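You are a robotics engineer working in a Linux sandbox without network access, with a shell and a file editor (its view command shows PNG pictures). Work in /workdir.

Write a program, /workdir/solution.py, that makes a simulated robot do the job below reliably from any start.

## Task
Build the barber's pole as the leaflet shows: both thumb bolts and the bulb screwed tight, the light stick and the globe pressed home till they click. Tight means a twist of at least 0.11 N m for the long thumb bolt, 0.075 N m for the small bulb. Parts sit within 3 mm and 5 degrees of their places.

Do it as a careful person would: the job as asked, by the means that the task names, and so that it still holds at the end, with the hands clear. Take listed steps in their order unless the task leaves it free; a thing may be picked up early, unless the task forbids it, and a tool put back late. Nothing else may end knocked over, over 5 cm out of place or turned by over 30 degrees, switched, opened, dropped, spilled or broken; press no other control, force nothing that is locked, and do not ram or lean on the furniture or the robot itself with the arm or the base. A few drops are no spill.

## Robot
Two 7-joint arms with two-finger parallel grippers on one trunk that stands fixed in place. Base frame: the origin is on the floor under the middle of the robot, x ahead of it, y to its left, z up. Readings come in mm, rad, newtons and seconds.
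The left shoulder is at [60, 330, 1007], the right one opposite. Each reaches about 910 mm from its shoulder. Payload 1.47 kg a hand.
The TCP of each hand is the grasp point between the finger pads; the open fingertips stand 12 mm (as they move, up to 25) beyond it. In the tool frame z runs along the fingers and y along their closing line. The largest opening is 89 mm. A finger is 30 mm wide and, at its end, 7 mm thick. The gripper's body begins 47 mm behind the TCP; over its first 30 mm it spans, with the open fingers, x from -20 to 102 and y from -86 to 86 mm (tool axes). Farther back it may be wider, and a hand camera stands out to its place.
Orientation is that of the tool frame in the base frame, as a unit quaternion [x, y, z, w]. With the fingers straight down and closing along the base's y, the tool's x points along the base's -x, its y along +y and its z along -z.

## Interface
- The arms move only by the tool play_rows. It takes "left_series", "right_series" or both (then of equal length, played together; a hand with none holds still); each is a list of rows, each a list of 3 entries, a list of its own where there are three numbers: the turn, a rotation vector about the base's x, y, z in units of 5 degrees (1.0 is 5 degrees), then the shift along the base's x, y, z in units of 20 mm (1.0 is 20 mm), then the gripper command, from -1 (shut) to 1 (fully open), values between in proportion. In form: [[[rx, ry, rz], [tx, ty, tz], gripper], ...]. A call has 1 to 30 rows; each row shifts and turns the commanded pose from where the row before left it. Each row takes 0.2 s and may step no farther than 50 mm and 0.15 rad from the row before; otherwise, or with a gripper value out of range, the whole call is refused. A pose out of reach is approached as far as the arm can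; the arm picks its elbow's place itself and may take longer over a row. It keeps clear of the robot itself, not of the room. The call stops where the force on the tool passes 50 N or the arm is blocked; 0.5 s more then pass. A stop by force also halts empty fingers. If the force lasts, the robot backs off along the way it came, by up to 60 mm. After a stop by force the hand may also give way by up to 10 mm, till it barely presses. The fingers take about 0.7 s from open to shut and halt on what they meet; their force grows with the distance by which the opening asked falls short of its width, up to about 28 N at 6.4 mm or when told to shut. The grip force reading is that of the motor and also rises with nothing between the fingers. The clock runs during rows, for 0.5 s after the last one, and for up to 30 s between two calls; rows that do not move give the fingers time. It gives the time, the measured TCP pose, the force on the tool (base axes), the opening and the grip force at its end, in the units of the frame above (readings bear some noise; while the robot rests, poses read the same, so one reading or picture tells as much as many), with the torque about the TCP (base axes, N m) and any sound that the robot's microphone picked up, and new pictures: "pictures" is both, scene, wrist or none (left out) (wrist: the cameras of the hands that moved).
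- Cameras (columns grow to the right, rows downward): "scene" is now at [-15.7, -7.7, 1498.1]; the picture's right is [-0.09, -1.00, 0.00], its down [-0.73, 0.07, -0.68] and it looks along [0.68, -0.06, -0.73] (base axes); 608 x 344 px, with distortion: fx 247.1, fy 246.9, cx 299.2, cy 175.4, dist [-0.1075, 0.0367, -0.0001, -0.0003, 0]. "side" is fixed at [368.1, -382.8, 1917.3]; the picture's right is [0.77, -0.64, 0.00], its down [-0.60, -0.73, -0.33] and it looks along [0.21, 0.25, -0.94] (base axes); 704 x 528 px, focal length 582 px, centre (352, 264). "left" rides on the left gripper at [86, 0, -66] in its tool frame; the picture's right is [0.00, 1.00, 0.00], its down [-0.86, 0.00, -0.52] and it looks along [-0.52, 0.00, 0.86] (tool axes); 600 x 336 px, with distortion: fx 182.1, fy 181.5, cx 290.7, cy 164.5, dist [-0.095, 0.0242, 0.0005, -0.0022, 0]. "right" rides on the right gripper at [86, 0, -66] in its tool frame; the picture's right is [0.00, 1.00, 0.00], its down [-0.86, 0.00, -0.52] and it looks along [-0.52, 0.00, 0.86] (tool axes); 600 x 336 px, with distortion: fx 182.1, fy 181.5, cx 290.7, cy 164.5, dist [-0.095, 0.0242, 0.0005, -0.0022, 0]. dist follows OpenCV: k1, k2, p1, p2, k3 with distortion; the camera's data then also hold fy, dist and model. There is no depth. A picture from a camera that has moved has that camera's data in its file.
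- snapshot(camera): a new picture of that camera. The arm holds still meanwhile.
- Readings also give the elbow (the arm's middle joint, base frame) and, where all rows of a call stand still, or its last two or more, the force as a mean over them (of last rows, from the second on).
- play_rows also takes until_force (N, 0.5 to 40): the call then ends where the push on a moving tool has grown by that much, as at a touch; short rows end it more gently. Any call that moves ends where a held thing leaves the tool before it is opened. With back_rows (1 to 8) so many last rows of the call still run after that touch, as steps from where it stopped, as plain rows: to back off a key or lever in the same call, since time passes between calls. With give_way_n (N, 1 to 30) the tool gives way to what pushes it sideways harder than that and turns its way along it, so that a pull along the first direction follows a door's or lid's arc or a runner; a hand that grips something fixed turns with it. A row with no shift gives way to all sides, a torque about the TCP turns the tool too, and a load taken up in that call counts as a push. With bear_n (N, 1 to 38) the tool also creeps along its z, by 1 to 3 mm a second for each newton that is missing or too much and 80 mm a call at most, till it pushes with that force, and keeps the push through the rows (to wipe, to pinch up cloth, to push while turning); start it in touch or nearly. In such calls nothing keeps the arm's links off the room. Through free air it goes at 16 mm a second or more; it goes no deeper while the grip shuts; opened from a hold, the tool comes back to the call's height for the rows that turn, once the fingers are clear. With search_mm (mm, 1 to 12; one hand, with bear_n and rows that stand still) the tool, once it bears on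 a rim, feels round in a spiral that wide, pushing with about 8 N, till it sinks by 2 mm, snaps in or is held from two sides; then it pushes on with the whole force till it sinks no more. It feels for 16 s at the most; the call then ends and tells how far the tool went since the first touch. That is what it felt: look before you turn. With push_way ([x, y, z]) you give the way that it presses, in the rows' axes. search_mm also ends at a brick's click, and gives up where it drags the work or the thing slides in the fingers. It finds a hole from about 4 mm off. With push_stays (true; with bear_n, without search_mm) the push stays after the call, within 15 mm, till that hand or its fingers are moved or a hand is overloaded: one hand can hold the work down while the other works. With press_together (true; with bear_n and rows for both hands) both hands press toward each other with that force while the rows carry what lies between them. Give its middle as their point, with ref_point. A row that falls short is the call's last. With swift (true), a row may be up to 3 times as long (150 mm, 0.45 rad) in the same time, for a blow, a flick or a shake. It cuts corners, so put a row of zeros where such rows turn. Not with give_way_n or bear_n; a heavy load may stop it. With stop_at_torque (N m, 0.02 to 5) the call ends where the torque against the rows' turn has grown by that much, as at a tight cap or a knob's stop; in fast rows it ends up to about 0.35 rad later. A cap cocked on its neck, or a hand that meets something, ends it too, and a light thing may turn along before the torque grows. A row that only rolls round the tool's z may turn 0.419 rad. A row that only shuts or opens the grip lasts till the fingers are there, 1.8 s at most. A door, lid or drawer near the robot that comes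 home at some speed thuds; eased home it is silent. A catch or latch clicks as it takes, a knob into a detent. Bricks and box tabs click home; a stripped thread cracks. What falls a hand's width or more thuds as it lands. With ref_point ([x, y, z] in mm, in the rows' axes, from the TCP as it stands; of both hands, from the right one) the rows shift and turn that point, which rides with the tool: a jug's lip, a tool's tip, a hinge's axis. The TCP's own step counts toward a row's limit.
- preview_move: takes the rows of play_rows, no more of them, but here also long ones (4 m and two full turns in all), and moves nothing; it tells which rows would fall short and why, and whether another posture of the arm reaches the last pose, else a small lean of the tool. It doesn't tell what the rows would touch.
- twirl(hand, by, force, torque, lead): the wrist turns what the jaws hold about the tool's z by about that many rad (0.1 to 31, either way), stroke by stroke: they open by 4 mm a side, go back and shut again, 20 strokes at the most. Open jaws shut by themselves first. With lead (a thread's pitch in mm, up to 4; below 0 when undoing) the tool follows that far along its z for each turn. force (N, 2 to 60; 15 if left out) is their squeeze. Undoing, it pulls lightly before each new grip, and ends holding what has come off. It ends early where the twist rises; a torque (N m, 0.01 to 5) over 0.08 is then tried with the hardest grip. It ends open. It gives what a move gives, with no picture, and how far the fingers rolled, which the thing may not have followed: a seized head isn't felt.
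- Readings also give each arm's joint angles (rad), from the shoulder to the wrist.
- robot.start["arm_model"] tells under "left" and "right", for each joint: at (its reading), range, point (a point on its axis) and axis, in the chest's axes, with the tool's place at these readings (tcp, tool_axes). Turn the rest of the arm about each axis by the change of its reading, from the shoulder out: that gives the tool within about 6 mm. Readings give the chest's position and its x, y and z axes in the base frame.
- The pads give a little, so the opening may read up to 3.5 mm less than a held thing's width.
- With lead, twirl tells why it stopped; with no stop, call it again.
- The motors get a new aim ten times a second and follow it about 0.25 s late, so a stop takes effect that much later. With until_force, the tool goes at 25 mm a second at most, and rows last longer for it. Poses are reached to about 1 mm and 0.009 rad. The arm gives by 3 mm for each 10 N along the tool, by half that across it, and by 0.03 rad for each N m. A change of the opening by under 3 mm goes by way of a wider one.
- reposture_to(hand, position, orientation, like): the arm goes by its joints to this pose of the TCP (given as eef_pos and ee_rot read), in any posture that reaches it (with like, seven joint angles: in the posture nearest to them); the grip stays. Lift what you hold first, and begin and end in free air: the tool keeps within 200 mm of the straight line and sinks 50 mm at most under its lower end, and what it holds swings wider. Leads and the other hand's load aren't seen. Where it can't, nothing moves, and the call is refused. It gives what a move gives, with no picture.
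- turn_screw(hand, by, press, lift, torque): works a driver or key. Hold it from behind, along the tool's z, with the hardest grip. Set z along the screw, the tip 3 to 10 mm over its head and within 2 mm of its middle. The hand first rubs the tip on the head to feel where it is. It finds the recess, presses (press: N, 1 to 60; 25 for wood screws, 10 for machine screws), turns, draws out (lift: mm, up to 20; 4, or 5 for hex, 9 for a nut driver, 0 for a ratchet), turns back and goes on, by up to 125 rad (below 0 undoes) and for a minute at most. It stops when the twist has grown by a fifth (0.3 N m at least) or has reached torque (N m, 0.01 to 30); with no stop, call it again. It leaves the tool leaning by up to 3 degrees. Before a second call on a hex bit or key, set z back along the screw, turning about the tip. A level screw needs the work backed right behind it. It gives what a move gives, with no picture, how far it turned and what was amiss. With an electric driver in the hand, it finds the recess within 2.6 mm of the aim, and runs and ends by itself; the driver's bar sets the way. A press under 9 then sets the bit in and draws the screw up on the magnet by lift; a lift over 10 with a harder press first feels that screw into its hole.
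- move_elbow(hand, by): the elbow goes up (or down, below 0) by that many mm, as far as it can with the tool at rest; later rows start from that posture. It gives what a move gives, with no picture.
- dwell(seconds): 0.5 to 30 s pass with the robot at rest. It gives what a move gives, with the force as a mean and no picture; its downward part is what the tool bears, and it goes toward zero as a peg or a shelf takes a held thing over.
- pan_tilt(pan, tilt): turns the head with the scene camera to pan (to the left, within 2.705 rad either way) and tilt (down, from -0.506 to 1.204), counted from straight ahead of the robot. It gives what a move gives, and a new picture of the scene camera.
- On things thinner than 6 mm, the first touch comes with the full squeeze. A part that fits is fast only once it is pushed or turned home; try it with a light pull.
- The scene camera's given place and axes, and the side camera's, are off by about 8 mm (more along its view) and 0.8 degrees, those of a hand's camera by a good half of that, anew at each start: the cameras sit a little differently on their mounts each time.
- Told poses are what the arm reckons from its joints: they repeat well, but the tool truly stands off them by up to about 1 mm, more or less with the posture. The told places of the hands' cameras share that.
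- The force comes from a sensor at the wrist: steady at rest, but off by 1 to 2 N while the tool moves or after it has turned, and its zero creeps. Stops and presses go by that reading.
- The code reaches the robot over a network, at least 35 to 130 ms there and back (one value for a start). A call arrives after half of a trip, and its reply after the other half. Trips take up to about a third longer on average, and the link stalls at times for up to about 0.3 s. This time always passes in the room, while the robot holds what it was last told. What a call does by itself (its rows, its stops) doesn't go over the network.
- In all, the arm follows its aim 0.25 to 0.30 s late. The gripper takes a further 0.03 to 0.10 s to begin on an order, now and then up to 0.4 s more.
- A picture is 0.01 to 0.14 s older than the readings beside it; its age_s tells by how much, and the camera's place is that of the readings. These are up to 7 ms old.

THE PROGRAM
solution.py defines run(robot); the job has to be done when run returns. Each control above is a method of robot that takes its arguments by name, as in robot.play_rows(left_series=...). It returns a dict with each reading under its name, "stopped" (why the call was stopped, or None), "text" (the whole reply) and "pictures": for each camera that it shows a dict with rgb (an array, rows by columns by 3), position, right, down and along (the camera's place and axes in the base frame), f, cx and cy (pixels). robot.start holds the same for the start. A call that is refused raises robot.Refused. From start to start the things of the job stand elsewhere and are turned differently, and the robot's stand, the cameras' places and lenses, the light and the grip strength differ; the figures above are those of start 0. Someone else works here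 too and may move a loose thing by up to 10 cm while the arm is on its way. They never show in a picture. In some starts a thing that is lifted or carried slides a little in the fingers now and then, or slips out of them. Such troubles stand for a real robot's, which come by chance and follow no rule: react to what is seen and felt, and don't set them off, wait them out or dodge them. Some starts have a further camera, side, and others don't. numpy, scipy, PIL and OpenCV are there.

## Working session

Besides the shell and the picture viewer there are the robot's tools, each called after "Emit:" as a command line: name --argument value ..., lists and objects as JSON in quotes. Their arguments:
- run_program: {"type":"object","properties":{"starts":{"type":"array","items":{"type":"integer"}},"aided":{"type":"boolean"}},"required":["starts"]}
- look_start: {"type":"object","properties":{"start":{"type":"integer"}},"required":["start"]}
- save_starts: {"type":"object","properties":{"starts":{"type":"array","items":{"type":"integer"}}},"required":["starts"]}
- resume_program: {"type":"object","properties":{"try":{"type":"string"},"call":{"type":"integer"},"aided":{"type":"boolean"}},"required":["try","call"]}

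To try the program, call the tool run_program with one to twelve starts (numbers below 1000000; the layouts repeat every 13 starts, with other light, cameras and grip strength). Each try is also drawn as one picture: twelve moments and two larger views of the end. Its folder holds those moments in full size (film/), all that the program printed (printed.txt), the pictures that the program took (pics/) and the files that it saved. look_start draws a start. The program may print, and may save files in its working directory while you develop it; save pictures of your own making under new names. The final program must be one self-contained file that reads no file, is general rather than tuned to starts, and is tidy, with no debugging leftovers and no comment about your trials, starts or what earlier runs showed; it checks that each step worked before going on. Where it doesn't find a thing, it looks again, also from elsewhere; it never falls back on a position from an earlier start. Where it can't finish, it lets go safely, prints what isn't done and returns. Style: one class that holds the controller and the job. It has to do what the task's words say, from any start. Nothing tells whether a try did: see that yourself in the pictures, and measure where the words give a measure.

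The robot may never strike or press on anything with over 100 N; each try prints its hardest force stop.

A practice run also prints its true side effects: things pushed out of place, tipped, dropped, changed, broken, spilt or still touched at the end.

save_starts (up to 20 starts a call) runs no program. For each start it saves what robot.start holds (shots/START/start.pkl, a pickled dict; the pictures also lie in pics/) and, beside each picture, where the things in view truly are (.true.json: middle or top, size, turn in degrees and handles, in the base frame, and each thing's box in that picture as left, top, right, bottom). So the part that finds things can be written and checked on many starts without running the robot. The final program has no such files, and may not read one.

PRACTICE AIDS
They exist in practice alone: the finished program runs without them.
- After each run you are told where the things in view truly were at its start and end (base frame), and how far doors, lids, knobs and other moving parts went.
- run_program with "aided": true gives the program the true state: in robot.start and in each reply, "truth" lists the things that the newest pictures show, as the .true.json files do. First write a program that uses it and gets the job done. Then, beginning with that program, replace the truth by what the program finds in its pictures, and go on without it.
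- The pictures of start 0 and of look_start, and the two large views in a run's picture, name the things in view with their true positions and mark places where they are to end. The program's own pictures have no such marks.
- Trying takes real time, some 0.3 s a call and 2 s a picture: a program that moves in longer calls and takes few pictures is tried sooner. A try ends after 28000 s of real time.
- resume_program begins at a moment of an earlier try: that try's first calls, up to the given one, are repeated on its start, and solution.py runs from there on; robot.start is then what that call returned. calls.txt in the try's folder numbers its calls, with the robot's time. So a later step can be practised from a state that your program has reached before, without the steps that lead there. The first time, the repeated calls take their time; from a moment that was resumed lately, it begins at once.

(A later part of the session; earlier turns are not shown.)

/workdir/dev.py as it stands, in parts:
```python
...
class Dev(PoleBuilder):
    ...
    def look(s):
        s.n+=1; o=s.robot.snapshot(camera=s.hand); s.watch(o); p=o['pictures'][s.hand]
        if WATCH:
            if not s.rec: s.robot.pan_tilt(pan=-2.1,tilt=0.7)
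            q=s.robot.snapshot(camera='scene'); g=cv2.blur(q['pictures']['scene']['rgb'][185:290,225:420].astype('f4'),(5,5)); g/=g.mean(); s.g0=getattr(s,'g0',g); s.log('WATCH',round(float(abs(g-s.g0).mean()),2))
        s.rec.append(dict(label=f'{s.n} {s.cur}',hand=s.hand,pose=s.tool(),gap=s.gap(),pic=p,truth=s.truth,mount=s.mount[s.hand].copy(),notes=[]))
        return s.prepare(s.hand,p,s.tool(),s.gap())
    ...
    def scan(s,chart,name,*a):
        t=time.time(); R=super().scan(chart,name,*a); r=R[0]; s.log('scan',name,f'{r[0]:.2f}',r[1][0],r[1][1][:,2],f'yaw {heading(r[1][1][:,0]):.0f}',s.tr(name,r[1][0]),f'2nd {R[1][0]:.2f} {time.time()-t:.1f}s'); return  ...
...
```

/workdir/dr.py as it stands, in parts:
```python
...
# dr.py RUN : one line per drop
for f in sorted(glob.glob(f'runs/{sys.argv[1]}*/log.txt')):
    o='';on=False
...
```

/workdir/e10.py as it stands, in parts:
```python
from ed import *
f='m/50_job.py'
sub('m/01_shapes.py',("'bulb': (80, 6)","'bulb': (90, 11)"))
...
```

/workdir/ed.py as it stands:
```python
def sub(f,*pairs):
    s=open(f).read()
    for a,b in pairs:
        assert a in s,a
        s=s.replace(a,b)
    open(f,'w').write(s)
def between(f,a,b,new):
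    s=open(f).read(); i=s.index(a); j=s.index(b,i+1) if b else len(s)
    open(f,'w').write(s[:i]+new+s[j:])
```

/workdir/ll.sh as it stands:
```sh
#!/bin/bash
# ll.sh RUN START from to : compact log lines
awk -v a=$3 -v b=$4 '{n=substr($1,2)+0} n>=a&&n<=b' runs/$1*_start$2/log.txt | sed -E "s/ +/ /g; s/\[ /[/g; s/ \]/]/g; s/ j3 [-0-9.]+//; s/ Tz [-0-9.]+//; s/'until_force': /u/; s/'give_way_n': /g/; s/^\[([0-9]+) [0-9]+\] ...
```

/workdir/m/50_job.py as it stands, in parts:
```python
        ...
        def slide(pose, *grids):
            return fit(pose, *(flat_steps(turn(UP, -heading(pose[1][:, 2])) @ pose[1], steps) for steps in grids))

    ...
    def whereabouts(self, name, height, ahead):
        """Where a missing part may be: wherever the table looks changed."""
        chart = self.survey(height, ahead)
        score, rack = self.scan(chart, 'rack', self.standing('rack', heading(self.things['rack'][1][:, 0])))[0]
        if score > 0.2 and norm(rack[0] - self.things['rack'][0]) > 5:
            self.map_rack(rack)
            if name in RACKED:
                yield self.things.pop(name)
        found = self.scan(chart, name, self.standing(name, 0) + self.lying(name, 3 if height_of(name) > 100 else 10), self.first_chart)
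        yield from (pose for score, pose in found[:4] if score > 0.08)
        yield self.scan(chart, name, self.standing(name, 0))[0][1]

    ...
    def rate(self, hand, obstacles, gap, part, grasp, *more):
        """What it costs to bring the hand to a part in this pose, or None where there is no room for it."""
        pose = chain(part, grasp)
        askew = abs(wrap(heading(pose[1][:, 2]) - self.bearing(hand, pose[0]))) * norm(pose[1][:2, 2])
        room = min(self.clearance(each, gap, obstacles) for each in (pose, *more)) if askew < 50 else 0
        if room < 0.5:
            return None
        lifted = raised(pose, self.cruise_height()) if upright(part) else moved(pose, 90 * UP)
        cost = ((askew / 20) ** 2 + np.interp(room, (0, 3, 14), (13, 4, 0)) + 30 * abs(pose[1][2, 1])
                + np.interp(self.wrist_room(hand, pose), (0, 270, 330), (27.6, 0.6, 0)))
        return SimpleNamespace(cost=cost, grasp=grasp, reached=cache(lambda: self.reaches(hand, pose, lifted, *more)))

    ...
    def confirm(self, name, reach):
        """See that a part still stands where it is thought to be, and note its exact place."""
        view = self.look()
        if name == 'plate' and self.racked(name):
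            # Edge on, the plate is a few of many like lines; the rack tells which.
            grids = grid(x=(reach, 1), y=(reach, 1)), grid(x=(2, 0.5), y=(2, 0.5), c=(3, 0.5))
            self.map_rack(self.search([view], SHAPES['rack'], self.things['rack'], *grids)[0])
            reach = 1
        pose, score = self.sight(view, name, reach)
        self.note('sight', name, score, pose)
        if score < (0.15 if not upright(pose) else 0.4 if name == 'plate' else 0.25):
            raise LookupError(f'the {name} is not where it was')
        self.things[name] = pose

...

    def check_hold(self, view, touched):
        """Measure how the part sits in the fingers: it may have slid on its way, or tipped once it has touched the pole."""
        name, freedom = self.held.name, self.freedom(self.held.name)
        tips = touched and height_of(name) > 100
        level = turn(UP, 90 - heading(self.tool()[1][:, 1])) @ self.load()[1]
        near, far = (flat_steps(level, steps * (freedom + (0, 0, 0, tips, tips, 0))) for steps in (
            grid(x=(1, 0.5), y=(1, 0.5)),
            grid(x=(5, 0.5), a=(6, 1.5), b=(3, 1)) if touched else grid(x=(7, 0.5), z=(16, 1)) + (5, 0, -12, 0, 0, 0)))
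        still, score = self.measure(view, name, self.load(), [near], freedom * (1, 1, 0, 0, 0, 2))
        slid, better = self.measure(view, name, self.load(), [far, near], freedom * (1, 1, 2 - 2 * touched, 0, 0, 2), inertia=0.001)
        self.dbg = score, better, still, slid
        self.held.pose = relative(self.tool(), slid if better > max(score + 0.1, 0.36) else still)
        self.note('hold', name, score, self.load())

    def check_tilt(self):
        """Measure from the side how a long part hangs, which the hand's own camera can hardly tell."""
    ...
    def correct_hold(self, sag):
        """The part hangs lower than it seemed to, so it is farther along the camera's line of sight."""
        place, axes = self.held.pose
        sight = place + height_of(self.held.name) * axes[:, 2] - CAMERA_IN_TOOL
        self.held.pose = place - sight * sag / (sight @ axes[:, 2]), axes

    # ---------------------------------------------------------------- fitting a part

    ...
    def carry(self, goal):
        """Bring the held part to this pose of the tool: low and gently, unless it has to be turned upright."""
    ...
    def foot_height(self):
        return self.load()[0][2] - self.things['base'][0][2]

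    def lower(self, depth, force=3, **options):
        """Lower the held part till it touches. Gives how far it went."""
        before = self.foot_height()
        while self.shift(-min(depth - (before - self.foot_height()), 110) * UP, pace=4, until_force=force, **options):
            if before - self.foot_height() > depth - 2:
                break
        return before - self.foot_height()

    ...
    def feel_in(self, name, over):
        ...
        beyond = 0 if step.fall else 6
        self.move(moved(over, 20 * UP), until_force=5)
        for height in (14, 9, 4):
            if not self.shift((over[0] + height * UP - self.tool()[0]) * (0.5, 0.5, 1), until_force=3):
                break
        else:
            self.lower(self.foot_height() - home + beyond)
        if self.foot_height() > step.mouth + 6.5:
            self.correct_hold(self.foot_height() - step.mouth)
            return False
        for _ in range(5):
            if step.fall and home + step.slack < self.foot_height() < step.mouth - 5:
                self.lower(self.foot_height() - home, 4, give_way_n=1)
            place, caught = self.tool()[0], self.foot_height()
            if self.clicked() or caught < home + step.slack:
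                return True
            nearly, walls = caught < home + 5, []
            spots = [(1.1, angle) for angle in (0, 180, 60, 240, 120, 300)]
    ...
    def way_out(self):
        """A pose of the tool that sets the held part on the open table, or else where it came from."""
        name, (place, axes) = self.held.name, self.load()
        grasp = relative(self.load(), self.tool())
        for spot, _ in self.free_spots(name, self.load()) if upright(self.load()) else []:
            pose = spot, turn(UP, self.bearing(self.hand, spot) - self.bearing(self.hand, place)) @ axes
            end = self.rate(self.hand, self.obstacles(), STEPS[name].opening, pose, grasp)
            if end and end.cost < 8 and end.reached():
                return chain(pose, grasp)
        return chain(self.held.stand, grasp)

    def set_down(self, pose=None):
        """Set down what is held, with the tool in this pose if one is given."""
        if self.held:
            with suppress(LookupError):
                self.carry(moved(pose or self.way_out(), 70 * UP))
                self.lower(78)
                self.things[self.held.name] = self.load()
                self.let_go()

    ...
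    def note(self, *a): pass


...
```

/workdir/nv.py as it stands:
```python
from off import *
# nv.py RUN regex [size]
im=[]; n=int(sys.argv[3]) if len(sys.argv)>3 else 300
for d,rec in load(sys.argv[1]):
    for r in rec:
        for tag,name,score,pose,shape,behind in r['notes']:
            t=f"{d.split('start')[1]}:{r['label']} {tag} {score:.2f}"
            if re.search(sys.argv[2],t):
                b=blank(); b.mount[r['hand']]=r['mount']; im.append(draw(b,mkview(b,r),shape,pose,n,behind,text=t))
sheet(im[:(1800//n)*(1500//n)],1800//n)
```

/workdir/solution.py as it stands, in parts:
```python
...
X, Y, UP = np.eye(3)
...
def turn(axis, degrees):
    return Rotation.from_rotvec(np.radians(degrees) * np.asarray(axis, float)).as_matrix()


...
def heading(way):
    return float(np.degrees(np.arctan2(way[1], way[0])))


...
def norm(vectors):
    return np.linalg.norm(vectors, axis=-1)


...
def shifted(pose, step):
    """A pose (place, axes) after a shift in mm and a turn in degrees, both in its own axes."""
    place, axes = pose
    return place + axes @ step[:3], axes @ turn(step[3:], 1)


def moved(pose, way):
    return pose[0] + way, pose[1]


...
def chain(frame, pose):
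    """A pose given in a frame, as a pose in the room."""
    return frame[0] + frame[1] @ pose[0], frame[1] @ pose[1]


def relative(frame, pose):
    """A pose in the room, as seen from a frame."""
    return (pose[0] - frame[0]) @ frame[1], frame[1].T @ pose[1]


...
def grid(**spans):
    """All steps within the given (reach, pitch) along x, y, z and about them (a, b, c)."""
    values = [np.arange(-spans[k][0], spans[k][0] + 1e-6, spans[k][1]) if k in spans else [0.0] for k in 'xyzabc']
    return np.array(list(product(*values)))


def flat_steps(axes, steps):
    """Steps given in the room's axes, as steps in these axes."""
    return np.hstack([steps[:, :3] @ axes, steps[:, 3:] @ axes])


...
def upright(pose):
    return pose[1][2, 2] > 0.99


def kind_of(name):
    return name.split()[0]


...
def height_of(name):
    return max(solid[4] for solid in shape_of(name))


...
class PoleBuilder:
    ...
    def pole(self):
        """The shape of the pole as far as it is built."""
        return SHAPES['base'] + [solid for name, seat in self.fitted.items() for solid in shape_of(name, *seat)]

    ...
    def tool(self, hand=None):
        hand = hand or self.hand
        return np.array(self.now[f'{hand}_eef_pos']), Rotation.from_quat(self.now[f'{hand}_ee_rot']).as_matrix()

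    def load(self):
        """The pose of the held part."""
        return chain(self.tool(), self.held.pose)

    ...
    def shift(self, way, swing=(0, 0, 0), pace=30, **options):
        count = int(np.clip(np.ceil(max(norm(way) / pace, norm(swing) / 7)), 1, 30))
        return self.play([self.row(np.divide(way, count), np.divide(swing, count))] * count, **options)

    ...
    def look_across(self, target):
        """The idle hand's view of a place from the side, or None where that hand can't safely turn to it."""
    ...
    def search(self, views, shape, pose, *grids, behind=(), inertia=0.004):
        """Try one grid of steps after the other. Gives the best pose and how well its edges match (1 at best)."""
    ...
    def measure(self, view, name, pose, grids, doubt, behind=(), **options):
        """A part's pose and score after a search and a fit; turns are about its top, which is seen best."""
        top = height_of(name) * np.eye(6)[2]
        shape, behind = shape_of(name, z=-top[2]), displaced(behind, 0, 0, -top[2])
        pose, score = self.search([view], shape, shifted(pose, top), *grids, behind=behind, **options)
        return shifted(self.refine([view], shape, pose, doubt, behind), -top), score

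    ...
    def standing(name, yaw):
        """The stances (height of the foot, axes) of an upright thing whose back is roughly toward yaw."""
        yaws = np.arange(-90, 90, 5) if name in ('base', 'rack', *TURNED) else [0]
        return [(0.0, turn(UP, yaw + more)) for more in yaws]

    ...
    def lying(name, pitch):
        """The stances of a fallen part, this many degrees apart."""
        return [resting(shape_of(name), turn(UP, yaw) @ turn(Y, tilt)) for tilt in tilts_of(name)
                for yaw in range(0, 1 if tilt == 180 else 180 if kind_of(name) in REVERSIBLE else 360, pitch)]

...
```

```bash
cd /workdir; bash ll.sh 032 130 472 484 150; python nv.py 032 '^(130:(472|531|684) crown|132:(360|406))' 400
```

```text
472 hold crown 0.56 [641.4 -112 947.2] tilt [-0.1 0] yaw 0.8 T[0.6 -0 -0.2] t0
472 pole base 0.50 [699.4 -90.2 739.8] tilt [0 0] yaw 0.5 T[0.6 0.2 0.2] t0
472 mouth base 0.00 [699.3 -90.3 739.8] tilt [0 0] yaw 0.0 T[0.7 0.3 0.2] t0
473 r {u5} [695.8 -91.6 1001.6] F [-0.1 0.3 -0.9] gap 23.5 28.2 foot [0.1 -0.2 206.3] T[0.5 0.3 -0.1] t0 
474 r {u3} [696.3 -91.3 995.6] F [0.1 -0.2 -1.4] gap 23.5 28.0 foot [0.6 0.1 200.3] T[1 0 -0.1] t0 
475 r {u3} [695.3 -91.2 989.4] F [-0.2 0 -1] gap 23.3 28.7 foot [-0.4 0.2 194.1] T[-0 -0.1 -6.9] t2 
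476 r {u3} [695.8 -91.4 985.8] F [0.4 0 -1.2] gap 23.3 27.4 foot [0.1 0 190.5] T[-0.5 0.1 -7.3] t2 
477 r {u3} [696.3 -92.2 981.7] F [0.1 -0.1 0] gap 23.3 27.6 foot [0.9 -0.6 186.4] T[0.7 0.8 -6.2] t1 STOP
478 r [695.7 -91.4 984.7] F [0.2 -0.1 -1.4] gap 23.3 28.3 foot [-0.3 0.2 189.4] T[0.9 -0 -7.2] t1 
479 r [697 -92.2 983.8] F [0.1 0 -1.4] gap 23.3 27.7 foot [1 -0.6 188.5] T[0.6 -0.2 -7.3] t1 
480 r {u3} [697.9 -91.9 981.8] F [0 -0.4 0.1] gap 23.3 28.1 foot [1.9 -0.3 186.5] T[0.7 0.5 -7.3] t1 STOP
481 r [697.6 -92.2 984.4] F [0 -0.1 -1] gap 23.3 27.8 foot [1.6 -0.6 189.1] T[-0 0.8 -6.9] t1 
482 r [695.1 -92.3 984.7] F [0.1 -0.1 -1.4] gap 23.3 28.0 foot [-0.9 -0.7 189.4] T[0.5 -0.1 -7.2] t1 
483 r {u3} [695.2 -92.7 981.8] F [0.1 0.3 -0.3] gap 23.3 27.9 foot [-0.5 -1 186.5] T[1 0.2 -6.3] t0 STOP
484 r [695.3 -92.6 983.8] F [0.1 0.5 -1.3] gap 23.3 27.8 foot [-0.4 -0.9 188.5] T[-0.1 0.1 -6.3] t1 
```

View /workdir/v/a.png

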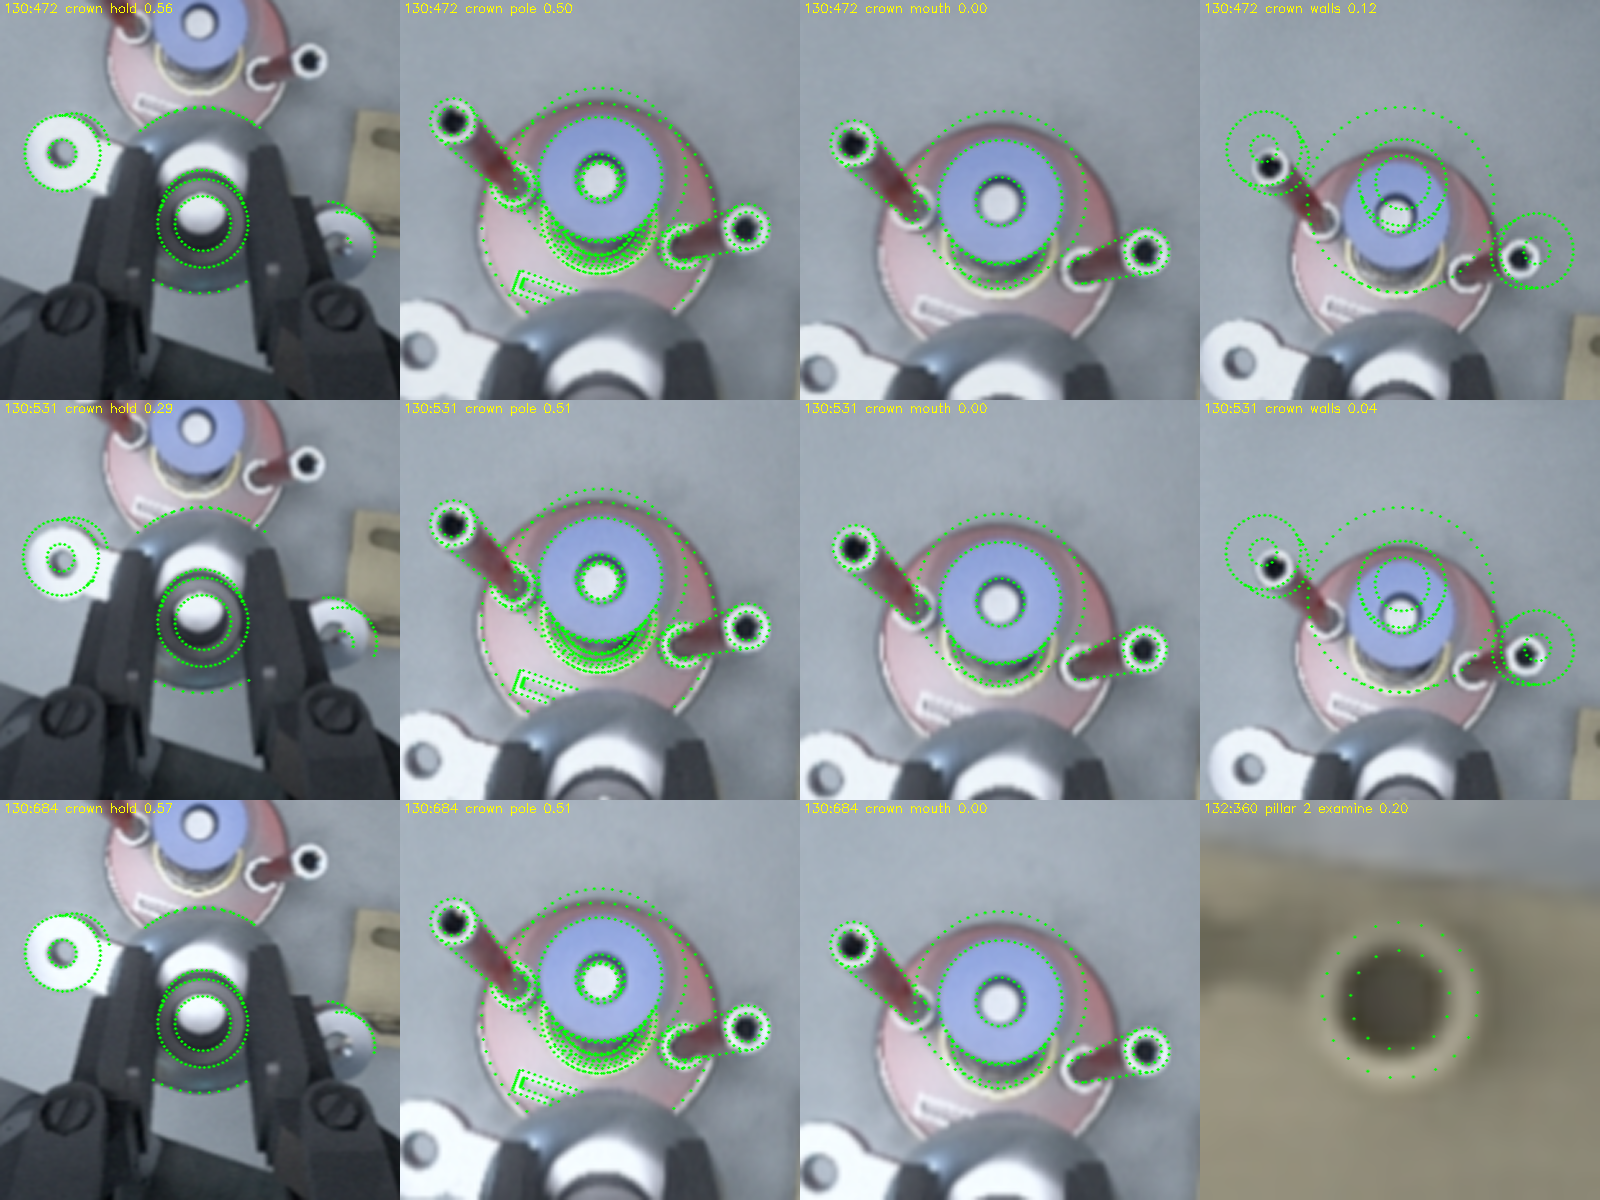

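```bash
cd /workdir; cat > e.py <<'EOF'
from ed import *
f='m/50_job.py'
between(f,"    def check_hold(","    # ---------------------------------------------------------------- fitting",'''    def sight_load(self, view, *wide):
        """The held part's pose and score near where it should be, or else the best after these steps."""
        name, freedom = self.held.name, self.freedom(self.held.name)
        level = turn(UP, 90 - heading(self.tool()[1][:, 1])) @ self.load()[1]
        grids = [flat_steps(level, steps * np.r_[freedom[:3], 1, 1, 1]) for steps in (*wide, grid(x=(1, 0.5), y=(1, 0.5)))]
        return self.measure(view, name, self.load(), grids, freedom * (1, 1, 0, 0, 0, 2), inertia=0.001 if wide else 0.004)

    def feel_sag(self):
        """Touch the open table with the held part and come back. Gives how much lower it hangs than was thought."""
        start, spot = self.tool(), self.way_out()
        if not spot:
            return 0
        self.carry(moved(spot, 70 * UP))
        self.lower(90)
        sag = self.foot_height()
        self.note('sag', self.held.name, sag, self.load())
        self.held.pose = relative(self.tool(), moved(self.load(), -sag * UP))
        self.shift(30 * UP, pace=8)
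        self.carry(moved(start, sag * UP))
        return sag

    def check_hold(self, touched):
        """Measure how the part sits in the fingers, and give the view of that.

        It may have slid on its way, or tipped once it has touched the pole. The camera can mistake a long slide.
        """
        view, least = self.look(), 0.36
        still, score = self.sight_load(view)
        slid, better = self.sight_load(view, grid(x=(7, 0.5), z=(16, 1)) + (5, 0, -12, 0, 0, 0))
        if touched or (better > score + 0.05 and still[0][2] - slid[0][2] > 4.5):
            tips = touched and height_of(self.held.name) > 100
            least *= self.feel_sag() < 4
            view = self.look()
            still, score = self.sight_load(view)
            slid, better = self.sight_load(view, grid(x=(8, 0.5), a=(6 * tips, 1.5), b=(3 * tips, 1)) + (4, 0, 0, 0, 0, 0))
        self.held.pose = relative(self.tool(), slid if better > max(score + 0.1, least) else still)
        self.note('hold', self.held.name, score, self.load())
        if kind_of(self.held.name) == 'bolt' and (touched or not upright(self.held.stand)):
            self.check_shank()
        return view

    def check_shank(self):
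        """See from the side whether a bolt hangs askew, which the hand's own camera can't tell."""
        head = shifted(self.load(), (0, 0, 173, 0, 0, 0))
        if view := self.look_across(head[0] - 90 * UP):
            level = turn(UP, 90 - heading(self.tool()[1][:, 1])) @ head[1]
            grids = [flat_steps(level, size * grid(x=(6, 1), b=(15, 0.5))) for size in (1, 0.2)]
            (_, axes), score = self.search([view], [('rod', 0, 0, -173, -35, 2.8, 0)], head, *grids, inertia=0.001)
            self.note('tilt', self.held.name, score, (_ - 173 * axes[:, 2], axes))
            if score > 0.3 and np.degrees(norm(axes[:, 2] - head[1][:, 2])) > 2:
                self.held.pose = relative(self.tool(), (head[0] - 173 * axes[:, 2], axes))

''')
sub(f,("""        view = self.look()
        self.check_hold(view, touched)
        if height_of(name) > 100 and (touched or not upright(self.held.stand) or ALWAYS):
            self.check_tilt()
""","        view = self.check_hold(touched)\n"),
("            self.correct_hold(self.foot_height() - step.mouth)\n",""),
("sets the held part on the open table, or else where it came from.","sets the held part on the open table, if there is one."),
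("        return chain(self.held.stand, grasp)\n","        return None\n"),
('''"""Set down what is held, with the tool in this pose if one is given."""
        if self.held:
''','''"""Set down what is held: with the tool in this pose, or on the open table, or where it came from."""
        if self.held:
            pose = pose or self.way_out() or chain(self.held.stand, relative(self.load(), self.tool()))
'''),
("moved(pose or self.way_out(), 70 * UP)","moved(pose, 70 * UP)"),
("        found = self.scan(chart, name, self.standing(name, 0) + self.lying(name, 3 if height_of(name) > 100 else 10), self.first_chart)\n",
"""        stances = [(level, axes) for level in (0, 9) for _, axes in self.standing(name, 0)]
        found = self.scan(chart, name, stances + self.lying(name, 3 if height_of(name) > 100 else 10), self.first_chart)
"""))
EOF
python e.py; cat m/*.py dev.py > solution.py; python -c "import solution"; grep -E "DROP|MOVED" runs/032_start130/log.txt | sed -E 's/ +/ /g; s/\[ /[/g' | cut -c1-130 | head; for s in 131 133 135; do grep -E " plate" runs/032_start$s/log.txt | grep -E "hold|walls|PLAN|DROP|examine" | sed -E 's/ +/ /g; s/\[ /[/g; s/ \[[-0-9. ]+\] tilt//' | cut -c1-110 | tail -4; done
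```

```text
[246 415] MOVED top bush [585. 223. 748.] [534. 219. 748.] tilt 0 tcp [581.8 223.6 804.9]
[247 417] MOVED top bush [534. 219. 748.] [528. 218. 748.] tilt 0 tcp [581.1 223.8 775.5]
[386 676] MOVED brass collar [701. -91. 816.] [700. -91. 785.] tilt 0 tcp [697.9 -90.3 836. ]
[707 1133] DROP bolt 1 8
[767 1234] MOVED small bulb [588. -164. 761.] [558. -168. 762.] tilt 20 tcp [663.4 -193.9 1058.9]
[767 1234] DROP bolt 2 12
[768 1236] MOVED small bulb [558. -168. 762.] [1050. -56. 11.] tilt 90 tcp [610.6 -139.5 1037.8]
[722 1284] examine plate 0.67 [0. 0.] yaw -13.8 T[0.2 0.3 0.2] y-14 t0
[722 1284] PLAN plate right lean 60 take -14 put 0 0.0s None cant 0 w50
[732 1314] hold plate 0.00 [-0.1 -0.3] yaw -13.8 T[-0.1 0.3 0.2] y-14 t0
[736 1323] hold plate 0.56 [-0.1 -0.2] yaw -0.5 T[-0.6 0.1 0.7] y-1 t0
[937 1535] examine plate 0.56 [0. 0.] yaw -1.2 T[1.8 -0.3 1. ] y-2 t0
[937 1535] PLAN plate right lean 60 take -2 put 0 0.0s None cant 0 w50
[947 1561] hold plate 0.00 [-0. -0.1] yaw -2.0 T[2.5 0.1 1. ] y-2 t0
[950 1566] hold plate 0.61 [-0. 0.3] yaw 0.0 T[1.8 -0. 0.8] y0 t0
[827 1423] examine plate 0.64 [-56.3 -10.7] yaw -169.2 C[628.0, -264.0, 742.0] y-78 t90
[827 1423] PLAN plate right lean 90 take 90 put 0 0.1s None cant -0 w50
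[839 1455] hold plate 0.00 [-56. -12.] yaw -168.2 C[628.0, -264.0, 742.0] y-78 t90
[850 1482] hold plate 0.47 [-0.1 -0.2] yaw 0.1 T[-0.4 0.9 -2.2] y180 t0
```

Emit:
run_program --starts '[140,141,142,143,144,145,146,147]'

```text
start 140: the program ran to its end; ended at 1264 s after 728 calls; force stops 2, the hardest at 74 N; side effects: none; picture: runs/033_start140/film.png
truly, at the start (base frame, mm): drive ring middle [586.0, 307.0, 750.0], turned 97.0 degrees; striped drum middle [719.0, 345.0, 799.0], turned -14.0 degrees; top bush middle [817.0, -1.0, 748.0], turned 34.0 degrees; clear tube middle [590.0, 396.0, 815.0], turned 109.0 degrees; brass collar middle [588.0, 189.0, 749.0], turned 75.0 degrees; hollow pillar middle [749.0, -257.0, 820.0], turned -119.0 degrees; hollow pillar middle [724.0, -302.0, 820.0], turned -119.0 degrees; pole crown middle [726.0, 153.0, 759.0], turned 164.0 degrees; name plate middle [731.0, -152.0, 766.0], turned -119.0 degrees; light stick middle [667.0, -272.0, 813.0], turned -119.0 degrees; long thumb bolt middle [799.0, -166.0, 835.0], turned -119.0 degrees; long thumb bolt middle [774.0, -211.0, 835.0], turned -119.0 degrees; small bulb middle [607.0, -436.0, 761.0], turned 21.0 degrees; white globe middle [589.0, -332.0, 772.0], turned -179.0 degrees; pole parts stand middle [732.0, -218.0, 774.0], turned -119.0 degrees; pole base middle [700.0, 10.0, 769.0], turned -90.0 degrees
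truly, at the end (base frame, mm): drive ring middle [700.0, 10.0, 793.0], turned 56.0 degrees; striped drum middle [700.0, 10.0, 847.0], turned -45.0 degrees; top bush middle [700.0, 10.0, 908.0], turned 24.0 degrees; clear tube middle [701.0, 10.0, 851.0], turned 68.0 degrees; brass collar middle [701.0, 10.0, 785.0], turned 53.0 degrees; hollow pillar middle [700.0, -35.0, 855.0], turned -39.0 degrees; hollow pillar middle [700.0, 54.0, 855.0], turned -161.0 degrees; pole crown middle [700.0, 10.0, 939.0], turned 89.0 degrees; name plate middle [655.0, 11.0, 793.0], turned -90.0 degrees; light stick middle [700.0, 10.0, 847.0], turned -90.0 degrees; long thumb bolt middle [699.0, -35.0, 865.0], turned -139.0 degrees; long thumb bolt middle [700.0, 55.0, 865.0], turned -92.0 degrees; small bulb middle [700.0, 10.0, 966.0], turned -17.0 degrees; white globe middle [700.0, 10.0, 976.0], turned -134.0 degrees; pop screen middle [660.0, 546.0, 824.0], turned -90.0 degrees; pomade tin middle [132.0, -500.0, 1119.0], turned 180.0 degrees
the pillar 1 slipped from the fingers
the bulb is not where it was
end {'pillar 1': 13}

start 141: the program ran to its end; ended at 1289 s after 736 calls; force stops 0; side effects: none; picture: runs/033_start141/film.png
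truly, at the start (base frame, mm): drive ring middle [707.0, 243.0, 750.0], turned -150.0 degrees; striped drum middle [786.0, 238.0, 799.0], turned 126.0 degrees; top bush middle [625.0, 321.0, 748.0], turned -47.0 degrees; clear tube middle [678.0, 455.0, 815.0], turned -68.0 degrees; brass collar middle [540.0, 334.0, 749.0], turned 120.0 degrees; hollow pillar middle [607.0, -293.0, 820.0], turned -111.0 degrees; hollow pillar middle [589.0, -342.0, 820.0], turned -111.0 degrees; pole crown middle [591.0, 161.0, 759.0], turned 119.0 degrees; name plate middle [575.0, -191.0, 766.0], turned -111.0 degrees; light stick middle [529.0, -319.0, 813.0], turned -111.0 degrees; long thumb bolt middle [644.0, -196.0, 835.0], turned -111.0 degrees; long thumb bolt middle [626.0, -245.0, 835.0], turned -111.0 degrees; small bulb middle [853.0, -228.0, 761.0], turned -49.0 degrees; white globe middle [549.0, -60.0, 772.0], turned -154.0 degrees; pomade tin middle [132.0, -500.0, 1119.0], turned 180.0 degrees; pomade tin lid middle [132.0, -500.0, 1127.0], turned 180.0 degrees
truly, at the end (base frame, mm): drive ring middle [700.0, 10.0, 793.0], turned -160.0 degrees; striped drum middle [700.0, 11.0, 847.0], turned 105.0 degrees; top bush middle [700.0, 10.0, 908.0], turned -77.0 degrees; clear tube middle [700.0, 10.0, 851.0], turned -138.0 degrees; brass collar middle [699.0, 10.0, 785.0], turned 111.0 degrees; hollow pillar middle [699.0, -35.0, 855.0], turned -72.0 degrees; hollow pillar middle [701.0, 55.0, 855.0], turned -110.0 degrees; pole crown middle [700.0, 10.0, 939.0], turned 89.0 degrees; name plate middle [655.0, 11.0, 793.0], turned -91.0 degrees; light stick middle [700.0, 10.0, 847.0], turned -80.0 degrees; long thumb bolt middle [699.0, -35.0, 865.0],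 turned -106.0 degrees; long thumb bolt middle [701.0, 55.0, 865.0], turned 124.0 degrees; small bulb middle [700.0, 10.0, 966.0], turned -10.0 degrees; white globe middle [700.0, 10.0, 976.0], turned -144.0 degrees; pole parts stand middle [586.0, -257.0, 774.0], turned -111.0 degrees; pop screen middle [660.0, 546.0, 824.0], turned -90.0 degrees
the pillar 2 slipped from the fingers
the bolt 1 slipped from the fingers
end {'bolt 1': 16}

start 142: the program ran to its end; ended at 1164 s after 656 calls; force stops 0; side effects: none; picture: runs/033_start142/film.png
truly, at the start (base frame, mm): drive ring middle [616.0, 284.0, 750.0], turned -88.0 degrees; striped drum middle [539.0, 42.0, 799.0], turned 72.0 degrees; top bush middle [634.0, 219.0, 748.0], turned -159.0 degrees; clear tube middle [821.0, 310.0, 815.0], turned -84.0 degrees; brass collar middle [572.0, 118.0, 749.0], turned -75.0 degrees; hollow pillar middle [710.0, -333.0, 820.0], turned -115.0 degrees; hollow pillar middle [688.0, -380.0, 820.0], turned -115.0 degrees; pole crown middle [727.0, 113.0, 759.0], turned 131.0 degrees; name plate middle [685.0, -229.0, 766.0], turned -115.0 degrees; light stick middle [630.0, -353.0, 813.0], turned -115.0 degrees; long thumb bolt middle [754.0, -239.0, 835.0], turned -115.0 degrees; long thumb bolt middle [732.0, -286.0, 835.0], turned -115.0 degrees; small bulb middle [580.0, -68.0, 761.0], turned 43.0 degrees; white globe middle [545.0, -232.0, 772.0], turned 153.0 degrees; pomade tin middle [132.0, -550.0, 1119.0], turned -180.0 degrees; pomade tin lid middle [132.0, -550.0, 1127.0], turned 180.0 degrees
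truly, at the end (base frame, mm): drive ring middle [699.0, -41.0, 793.0], turned -106.0 degrees; striped drum middle [699.0, -41.0, 847.0], turned 70.0 degrees; top bush middle [700.0, -41.0, 908.0], turned -180.0 degrees; clear tube middle [700.0, -41.0, 851.0], turned -112.0 degrees; brass collar middle [699.0, -41.0, 785.0], turned -89.0 degrees; hollow pillar middle [698.0, -87.0, 855.0], turned -52.0 degrees; hollow pillar middle [700.0, 4.0, 855.0], turned -110.0 degrees; pole crown middle [699.0, -41.0, 939.0], turned 88.0 degrees; name plate middle [654.0, -40.0, 793.0], turned -91.0 degrees; light stick middle [699.0, -41.0, 847.0], turned -91.0 degrees; long thumb bolt middle [698.0, -86.0, 865.0], turned -116.0 degrees; long thumb bolt middle [700.0, 4.0, 865.0], turned -94.0 degrees; small bulb middle [699.0, -41.0, 966.0], turned 126.0 degrees; white globe middle [699.0, -41.0, 976.0], turned -179.0 degrees; pop screen middle [660.0, 496.0, 824.0], turned -90.0 degrees; pole parts stand middle [691.0, -296.0, 774.0], turned -115.0 degrees
the bulb is not where it was
end {}

start 143: the program ran to its end; ended at 1010 s after 576 calls; force stops 0; side effects: none; picture: runs/033_start143/film.png
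truly, at the start (base frame, mm): drive ring middle [808.0, 61.0, 750.0], turned -63.0 degrees; striped drum middle [782.0, 293.0, 799.0], turned 36.0 degrees; top bush middle [585.0, 223.0, 748.0], turned 89.0 degrees; clear tube middle [571.0, 105.0, 815.0], turned 90.0 degrees; brass collar middle [579.0, 309.0, 749.0], turned 114.0 degrees; hollow pillar middle [714.0, -345.0, 820.0], turned -77.0 degrees; hollow pillar middle [726.0, -395.0, 820.0], turned -77.0 degrees; pole crown middle [573.0, -36.0, 759.0], turned -82.0 degrees; name plate middle [631.0, -278.0, 766.0], turned -77.0 degrees; light stick middle [664.0, -410.0, 813.0], turned -77.0 degrees; long thumb bolt middle [691.0, -243.0, 835.0], turned -77.0 degrees; long thumb bolt middle [703.0, -294.0, 835.0], turned -77.0 degrees; small bulb middle [588.0, -164.0, 761.0], turned -116.0 degrees; white globe middle [743.0, -527.0, 772.0], turned 67.0 degrees
truly, at the end (base frame, mm): drive ring middle [699.0, -89.0, 793.0], turned -95.0 degrees; striped drum middle [699.0, -89.0, 847.0], turned 4.0 degrees; top bush middle [699.0, -89.0, 908.0], turned 68.0 degrees; clear tube middle [700.0, -90.0, 851.0], turned 78.0 degrees; brass collar middle [699.0, -89.0, 785.0], turned 83.0 degrees; hollow pillar middle [698.0, -135.0, 855.0], turned 68.0 degrees; hollow pillar middle [701.0, -45.0, 855.0], turned -83.0 degrees; pole crown middle [700.0, -90.0, 939.0], turned -92.0 degrees; name plate middle [655.0, -88.0, 793.0], turned -92.0 degrees; light stick middle [700.0, -89.0, 847.0], turned -52.0 degrees; long thumb bolt middle [698.0, -134.0, 865.0], turned -72.0 degrees; long thumb bolt middle [701.0, -44.0, 865.0], turned -95.0 degrees; small bulb middle [700.0, -90.0, 966.0], turned -116.0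 degrees; white globe middle [700.0, -90.0, 976.0], turned 124.0 degrees; pop screen middle [660.0, 446.0, 824.0], turned -90.0 degrees; square post middle [690.0, 504.0, 819.0], turned -90.0 degrees
end {'stick': 14}

start 144: the program ran to its end; ended at 1198 s after 684 calls; force stops 0; side effects: none; picture: runs/033_start144/film.png
truly, at the start (base frame, mm): drive ring middle [660.0, 352.0, 750.0], turned 75.0 degrees; striped drum middle [915.0, 311.0, 799.0], turned -173.0 degrees; top bush middle [579.0, 66.0, 748.0], turned 120.0 degrees; clear tube middle [740.0, 280.0, 815.0], turned 66.0 degrees; brass collar middle [557.0, 202.0, 749.0], turned 122.0 degrees; hollow pillar middle [721.0, -392.0, 820.0], turned -106.0 degrees; hollow pillar middle [706.0, -442.0, 820.0], turned -106.0 degrees; pole crown middle [693.0, 168.0, 759.0], turned 161.0 degrees; name plate middle [681.0, -293.0, 766.0], turned -106.0 degrees; light stick middle [645.0, -424.0, 813.0], turned -106.0 degrees; long thumb bolt middle [750.0, -293.0, 835.0], turned -106.0 degrees; long thumb bolt middle [735.0, -342.0, 835.0], turned -106.0 degrees; small bulb middle [620.0, -183.0, 761.0], turned -99.0 degrees; white globe middle [750.0, -179.0, 772.0], turned -9.0 degrees
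truly, at the end (base frame, mm): drive ring middle [700.0, -41.0, 793.0], turned 55.0 degrees; striped drum middle [700.0, -41.0, 847.0], turned 176.0 degrees; top bush middle [700.0, -41.0, 908.0], turned 129.0 degrees; clear tube middle [700.0, -41.0, 851.0], turned 34.0 degrees; brass collar middle [700.0, -41.0, 785.0], turned 100.0 degrees; hollow pillar middle [699.0, -86.0, 855.0], turned -49.0 degrees; hollow pillar middle [700.0, 4.0, 855.0], turned -79.0 degrees; pole crown middle [699.0, -41.0, 939.0], turned 89.0 degrees; name plate middle [655.0, -40.0, 793.0], turned -92.0 degrees; light stick middle [700.0, -41.0, 847.0], turned -80.0 degrees; long thumb bolt middle [699.0, -86.0, 865.0], turned -102.0 degrees; long thumb bolt middle [700.0, 4.0, 865.0], turned -75.0 degrees; small bulb middle [699.0, -41.0, 966.0], turned -87.0 degrees; white globe middle [699.0, -41.0, 976.0], turned 10.0 degrees; pop screen middle [660.0, 496.0, 824.0], turned -90.0 degrees; pole parts stand middle [696.0, -358.0, 774.0], turned -106.0 degrees
the pillar 1 slipped from the fingers
end {'stick': 21, 'bolt 2': 25}

start 145: the program ran to its end; ended at 1131 s after 658 calls; force stops 0; side effects: none; picture: runs/033_start145/film.png
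truly, at the start (base frame, mm): drive ring middle [608.0, 335.0, 750.0], turned 22.0 degrees; striped drum middle [700.0, 300.0, 799.0], turned -157.0 degrees; top bush middle [547.0, 141.0, 748.0], turned 40.0 degrees; clear tube middle [698.0, 407.0, 815.0], turned 150.0 degrees; brass collar middle [542.0, 233.0, 749.0], turned -74.0 degrees; hollow pillar middle [714.0, -310.0, 820.0], turned -96.0 degrees; hollow pillar middle [709.0, -362.0, 820.0], turned -96.0 degrees; pole crown middle [706.0, 158.0, 759.0], turned -157.0 degrees; name plate middle [657.0, -220.0, 766.0], turned -96.0 degrees; light stick middle [646.0, -356.0, 813.0], turned -96.0 degrees; long thumb bolt middle [724.0, -207.0, 835.0], turned -96.0 degrees; long thumb bolt middle [719.0, -259.0, 835.0], turned -96.0 degrees; small bulb middle [847.0, -191.0, 761.0], turned -31.0 degrees; white globe middle [561.0, -149.0, 772.0], turned 134.0 degrees; pomade tin lid middle [132.0, -500.0, 1127.0], turned 180.0 degrees; pomade tin middle [132.0, -500.0, 1119.0], turned 180.0 degrees
truly, at the end (base frame, mm): drive ring middle [700.0, 11.0, 793.0], turned 0.0 degrees; striped drum middle [699.0, 10.0, 847.0], turned 172.0 degrees; top bush middle [700.0, 10.0, 908.0], turned 29.0 degrees; clear tube middle [699.0, 10.0, 851.0], turned 114.0 degrees; brass collar middle [699.0, 10.0, 785.0], turned -76.0 degrees; hollow pillar middle [699.0, -35.0, 855.0], turned 19.0 degrees; hollow pillar middle [700.0, 55.0, 855.0], turned -91.0 degrees; pole crown middle [700.0, 10.0, 939.0], turned -91.0 degrees; name plate middle [655.0, 11.0, 793.0], turned -91.0 degrees; light stick middle [700.0, 10.0, 847.0], turned -61.0 degrees; long thumb bolt middle [699.0, -35.0, 865.0], turned -98.0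 degrees; long thumb bolt middle [701.0, 55.0, 865.0], turned -88.0 degrees; small bulb middle [700.0, 10.0, 966.0], turned -11.0 degrees; white globe middle [700.0, 10.0, 976.0], turned 154.0 degrees; pop screen middle [660.0, 546.0, 824.0], turned -90.0 degrees; pole parts stand middle [684.0, -281.0, 774.0], turned -96.0 degrees
the pillar 2 slipped from the fingers
end {'tube': 13}

start 146: the program ran to its end; ended at 1127 s after 659 calls; force stops 0; side effects: none; picture: runs/033_start146/film.png
truly, at the start (base frame, mm): drive ring middle [573.0, 279.0, 750.0], turned -13.0 degrees; striped drum middle [569.0, -5.0, 799.0], turned 164.0 degrees; top bush middle [749.0, 462.0, 748.0], turned -92.0 degrees; clear tube middle [591.0, 168.0, 815.0], turned 82.0 degrees; brass collar middle [674.0, 323.0, 749.0], turned -176.0 degrees; hollow pillar middle [734.0, -291.0, 820.0], turned -90.0 degrees; hollow pillar middle [734.0, -343.0, 820.0], turned -90.0 degrees; pole crown middle [712.0, 172.0, 759.0], turned -25.0 degrees; name plate middle [668.0, -207.0, 766.0], turned -90.0 degrees; light stick middle [670.0, -343.0, 813.0], turned -90.0 degrees; long thumb bolt middle [734.0, -187.0, 835.0], turned -90.0 degrees; long thumb bolt middle [734.0, -239.0, 835.0], turned -90.0 degrees; small bulb middle [867.0, -238.0, 761.0], turned -153.0 degrees; white globe middle [567.0, -163.0, 772.0], turned 97.0 degrees; pole parts stand middle [701.0, -265.0, 774.0], turned -90.0 degrees; pole base middle [700.0, 10.0, 769.0], turned -90.0 degrees
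truly, at the end (base frame, mm): drive ring middle [699.0, 10.0, 793.0], turned -24.0 degrees; striped drum middle [699.0, 10.0, 847.0], turned 163.0 degrees; top bush middle [699.0, 10.0, 908.0], turned -169.0 degrees; clear tube middle [699.0, 10.0, 851.0], turned 71.0 degrees; brass collar middle [699.0, 10.0, 785.0], turned 155.0 degrees; hollow pillar middle [699.0, -35.0, 855.0], turned -41.0 degrees; hollow pillar middle [700.0, 54.0, 855.0], turned -90.0 degrees; pole crown middle [699.0, 10.0, 939.0], turned -91.0 degrees; name plate middle [655.0, 11.0, 793.0], turned -90.0 degrees; light stick middle [700.0, 10.0, 847.0], turned -61.0 degrees; long thumb bolt middle [699.0, -35.0, 865.0], turned -108.0 degrees; long thumb bolt middle [700.0, 55.0, 865.0], turned -85.0 degrees; small bulb middle [699.0, 10.0, 966.0], turned -133.0 degrees; white globe middle [699.0, 10.0, 976.0], turned 116.0 degrees; pop screen middle [660.0, 546.0, 824.0], turned -90.0 degrees; pole parts stand middle [701.0, -265.0, 774.0], turned -90.0 degrees
end {'stick': 22, 'tube': 27}

start 147: the program ran to its end; ended at 1276 s after 692 calls; force stops 0; side effects: none; picture: runs/033_start147/film.png
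truly, at the start (base frame, mm): drive ring middle [781.0, -158.0, 750.0], turned -112.0 degrees; striped drum middle [822.0, -266.0, 799.0], turned 97.0 degrees; top bush middle [732.0, -223.0, 748.0], turned 77.0 degrees; clear tube middle [636.0, -227.0, 815.0], turned -133.0 degrees; brass collar middle [728.0, -48.0, 749.0], turned -68.0 degrees; hollow pillar middle [285.0, -576.0, 820.0], turned -131.0 degrees; hollow pillar middle [251.0, -615.0, 820.0], turned -131.0 degrees; pole crown middle [727.0, -370.0, 759.0], turned -12.0 degrees; name plate middle [289.0, -469.0, 766.0], turned -131.0 degrees; light stick middle [202.0, -573.0, 813.0], turned -131.0 degrees; long thumb bolt middle [352.0, -497.0, 835.0], turned -131.0 degrees; long thumb bolt middle [318.0, -536.0, 835.0], turned -131.0 degrees; small bulb middle [402.0, -719.0, 761.0], turned -117.0 degrees; white globe middle [499.0, -309.0, 772.0], turned -90.0 degrees; pole parts stand middle [277.0, -534.0, 774.0], turned -131.0 degrees
truly, at the end (base frame, mm): drive ring middle [536.0, -453.0, 793.0], turned -32.0 degrees; striped drum middle [536.0, -453.0, 847.0], turned 76.0 degrees; top bush middle [536.0, -453.0, 908.0], turned 116.0 degrees; clear tube middle [536.0, -453.0, 851.0], turned -164.0 degrees; brass collar middle [536.0, -453.0, 785.0], turned -130.0 degrees; hollow pillar middle [504.0, -484.0, 855.0], turned -95.0 degrees; hollow pillar middle [569.0, -422.0, 855.0], turned -176.0 degrees; pole crown middle [536.0, -453.0, 939.0], turned 44.0 degrees; name plate middle [505.0, -421.0, 793.0], turned 44.0 degrees; light stick middle [537.0, -453.0, 847.0], turned -166.0 degrees; long thumb bolt middle [504.0, -484.0, 865.0], turned -96.0 degrees; long thumb bolt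 middle [569.0, -422.0, 865.0], turned -144.0 degrees; small bulb middle [536.0, -453.0, 966.0], turned -87.0 degrees; white globe middle [536.0, -453.0, 976.0], turned -101.0 degrees; pole base middle [537.0, -453.0, 769.0], turned -136.0 degrees
the ring slipped from the fingers
end {'ring': 14, 'plate': 14}
```

```bash
cd /workdir; grep -E "HARD|REFUSED|\] sag|\] tilt [a-z]|shelf" runs/033_start*/log.txt | sed -E 's/ +/ /g; s/\[ /[/g; s/runs.033_start//; s/.log.txt//' | cut -c1-250; ls runs/033_start140/film; cat > fe.py <<'EOF'
import cv2,glob,sys,numpy as np
# fe.py RUN: one end view of each start
I=[]
for d in sorted(glob.glob(f'runs/{sys.argv[1]}*')):
    f=sorted(glob.glob(d+'/film/*'))[int(sys.argv[2])]; i=cv2.imread(f); i=cv2.resize(i,(440,330),interpolation=cv2.INTER_AREA); cv2.putText(i,d.split('start')[1],(4,16),0,.6,(0,255,255),2); I.append(i)
while len(I)%4: I.append(I[0]*0)
cv2.imwrite('v/a.png',np.vstack([np.hstack(I[k:k+4]) for k in range(0,len(I),4)]))
EOF
python fe.py 033 -1
```

```text
140:[282 502] . r play [633. 41.6 957. ] F [-0.4 0.6 -0.5] Tz -0.04 gap 0.0 22.6 j3 0.03 HARD stopped in row 17 (right hand): the held thing left the tool; the commanded pose is now the measured one
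140:[617 1059] . r repo [466. -568.5 1036.1] F [-3.4 7.3 1.4] Tz -0.53 gap 88.8 0.2 j3 0.042 HARD stopped (right hand): the force on the tool passed its limit at 74 N (the readings are from after the stop); the commanded pose is now the measured on
140:[618 1060] . r play [469.4 -568.3 1030.5] F [-0.7 1.5 0.1] Tz -0.11 gap 88.8 0.0 j3 0.04 HARD stopped in row 2 (right hand): the force on the tool passed its limit at 50 N (the readings are from after the stop); the commanded pose is now the me
140:[728 1264] shelf (145, 630)
141:[311 537] . r play [630. -292.3 952. ] F [0.4 -0.2 -1.4] Tz 0.01 gap 0.0 22.5 j3 -0.129 HARD stopped in row 9 (right hand): the held thing left the tool; the commanded pose is now the measured one
141:[393 669] . r play [602. -85.9 951. ] F [-0.4 0. 0.1] Tz -0.01 gap 0.0 23.0 j3 0.208 HARD stopped in row 30 (right hand): the held thing left the tool; the commanded pose is now the measured one
141:[506 851] REFUSED reposture_to it found no way there; nothing moved
141:[515 872] sag bolt 1 -0.23 [561.4 110.6 740.1] tilt [-0.4 0. ] yaw -20.7 
141:[522 887] tilt bolt 1 0.36 [652.9 71.6 962.1] tilt [-0.3 0.1] yaw -20.6 
141:[736 1289] shelf (185, 450)
142:[563 991] REFUSED reposture_to it found no way there; nothing moved
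142:[656 1164] shelf (211, 489)
143:[576 1010] shelf (205, 530)
144:[313 534] . r play [695.6 -437.3 951.5] F [-0.6 -0.5 -0.6] Tz 0.03 gap 0.0 22.8 j3 -0.017 HARD stopped in row 8 (right hand): the held thing left the tool; the commanded pose is now the measured one
144:[458 793] sag bolt 2 22.35 [557.5 -289.8 762.7] tilt [0. -0.1] yaw -17.1 
144:[684 1198] shelf (197, 359)
145:[235 395] sag tube 0.26 [558.7 109.6 740.1] tilt [-0.1 -0. ] yaw -37.5 
145:[319 548] . r play [681. -114.7 935.4] F [0.7 0.7 4.1] Tz 0.03 gap 0.0 22.6 j3 0.237 HARD stopped in row 2 (right hand): the held thing left the tool; the commanded pose is now the measured one
145:[658 1131] shelf (178, 314)
146:[659 1126] shelf (177, 393)
147:[77 161] . r play [419.8 -380.8 820.9] F [0.3 0. 0.2] Tz 0.0 gap 0.0 22.8 j3 1.147 HARD stopped in row 21 (right hand): the held thing left the tool; the commanded pose is now the measured one
147:[343 643] sag pillar 2 0.06 [430.9 -558.9 739.8] tilt [-0.3 0.4] yaw -11.2 
147:[692 1276] shelf (148, 632)
00_0s.png
01_35s.png
02_72s.png
03_151s.png
04_217s.png
05_301s.png
06_420s.png
07_594s.png
08_781s.png
09_962s.png
10_1129s.png
11_1264s.png
```

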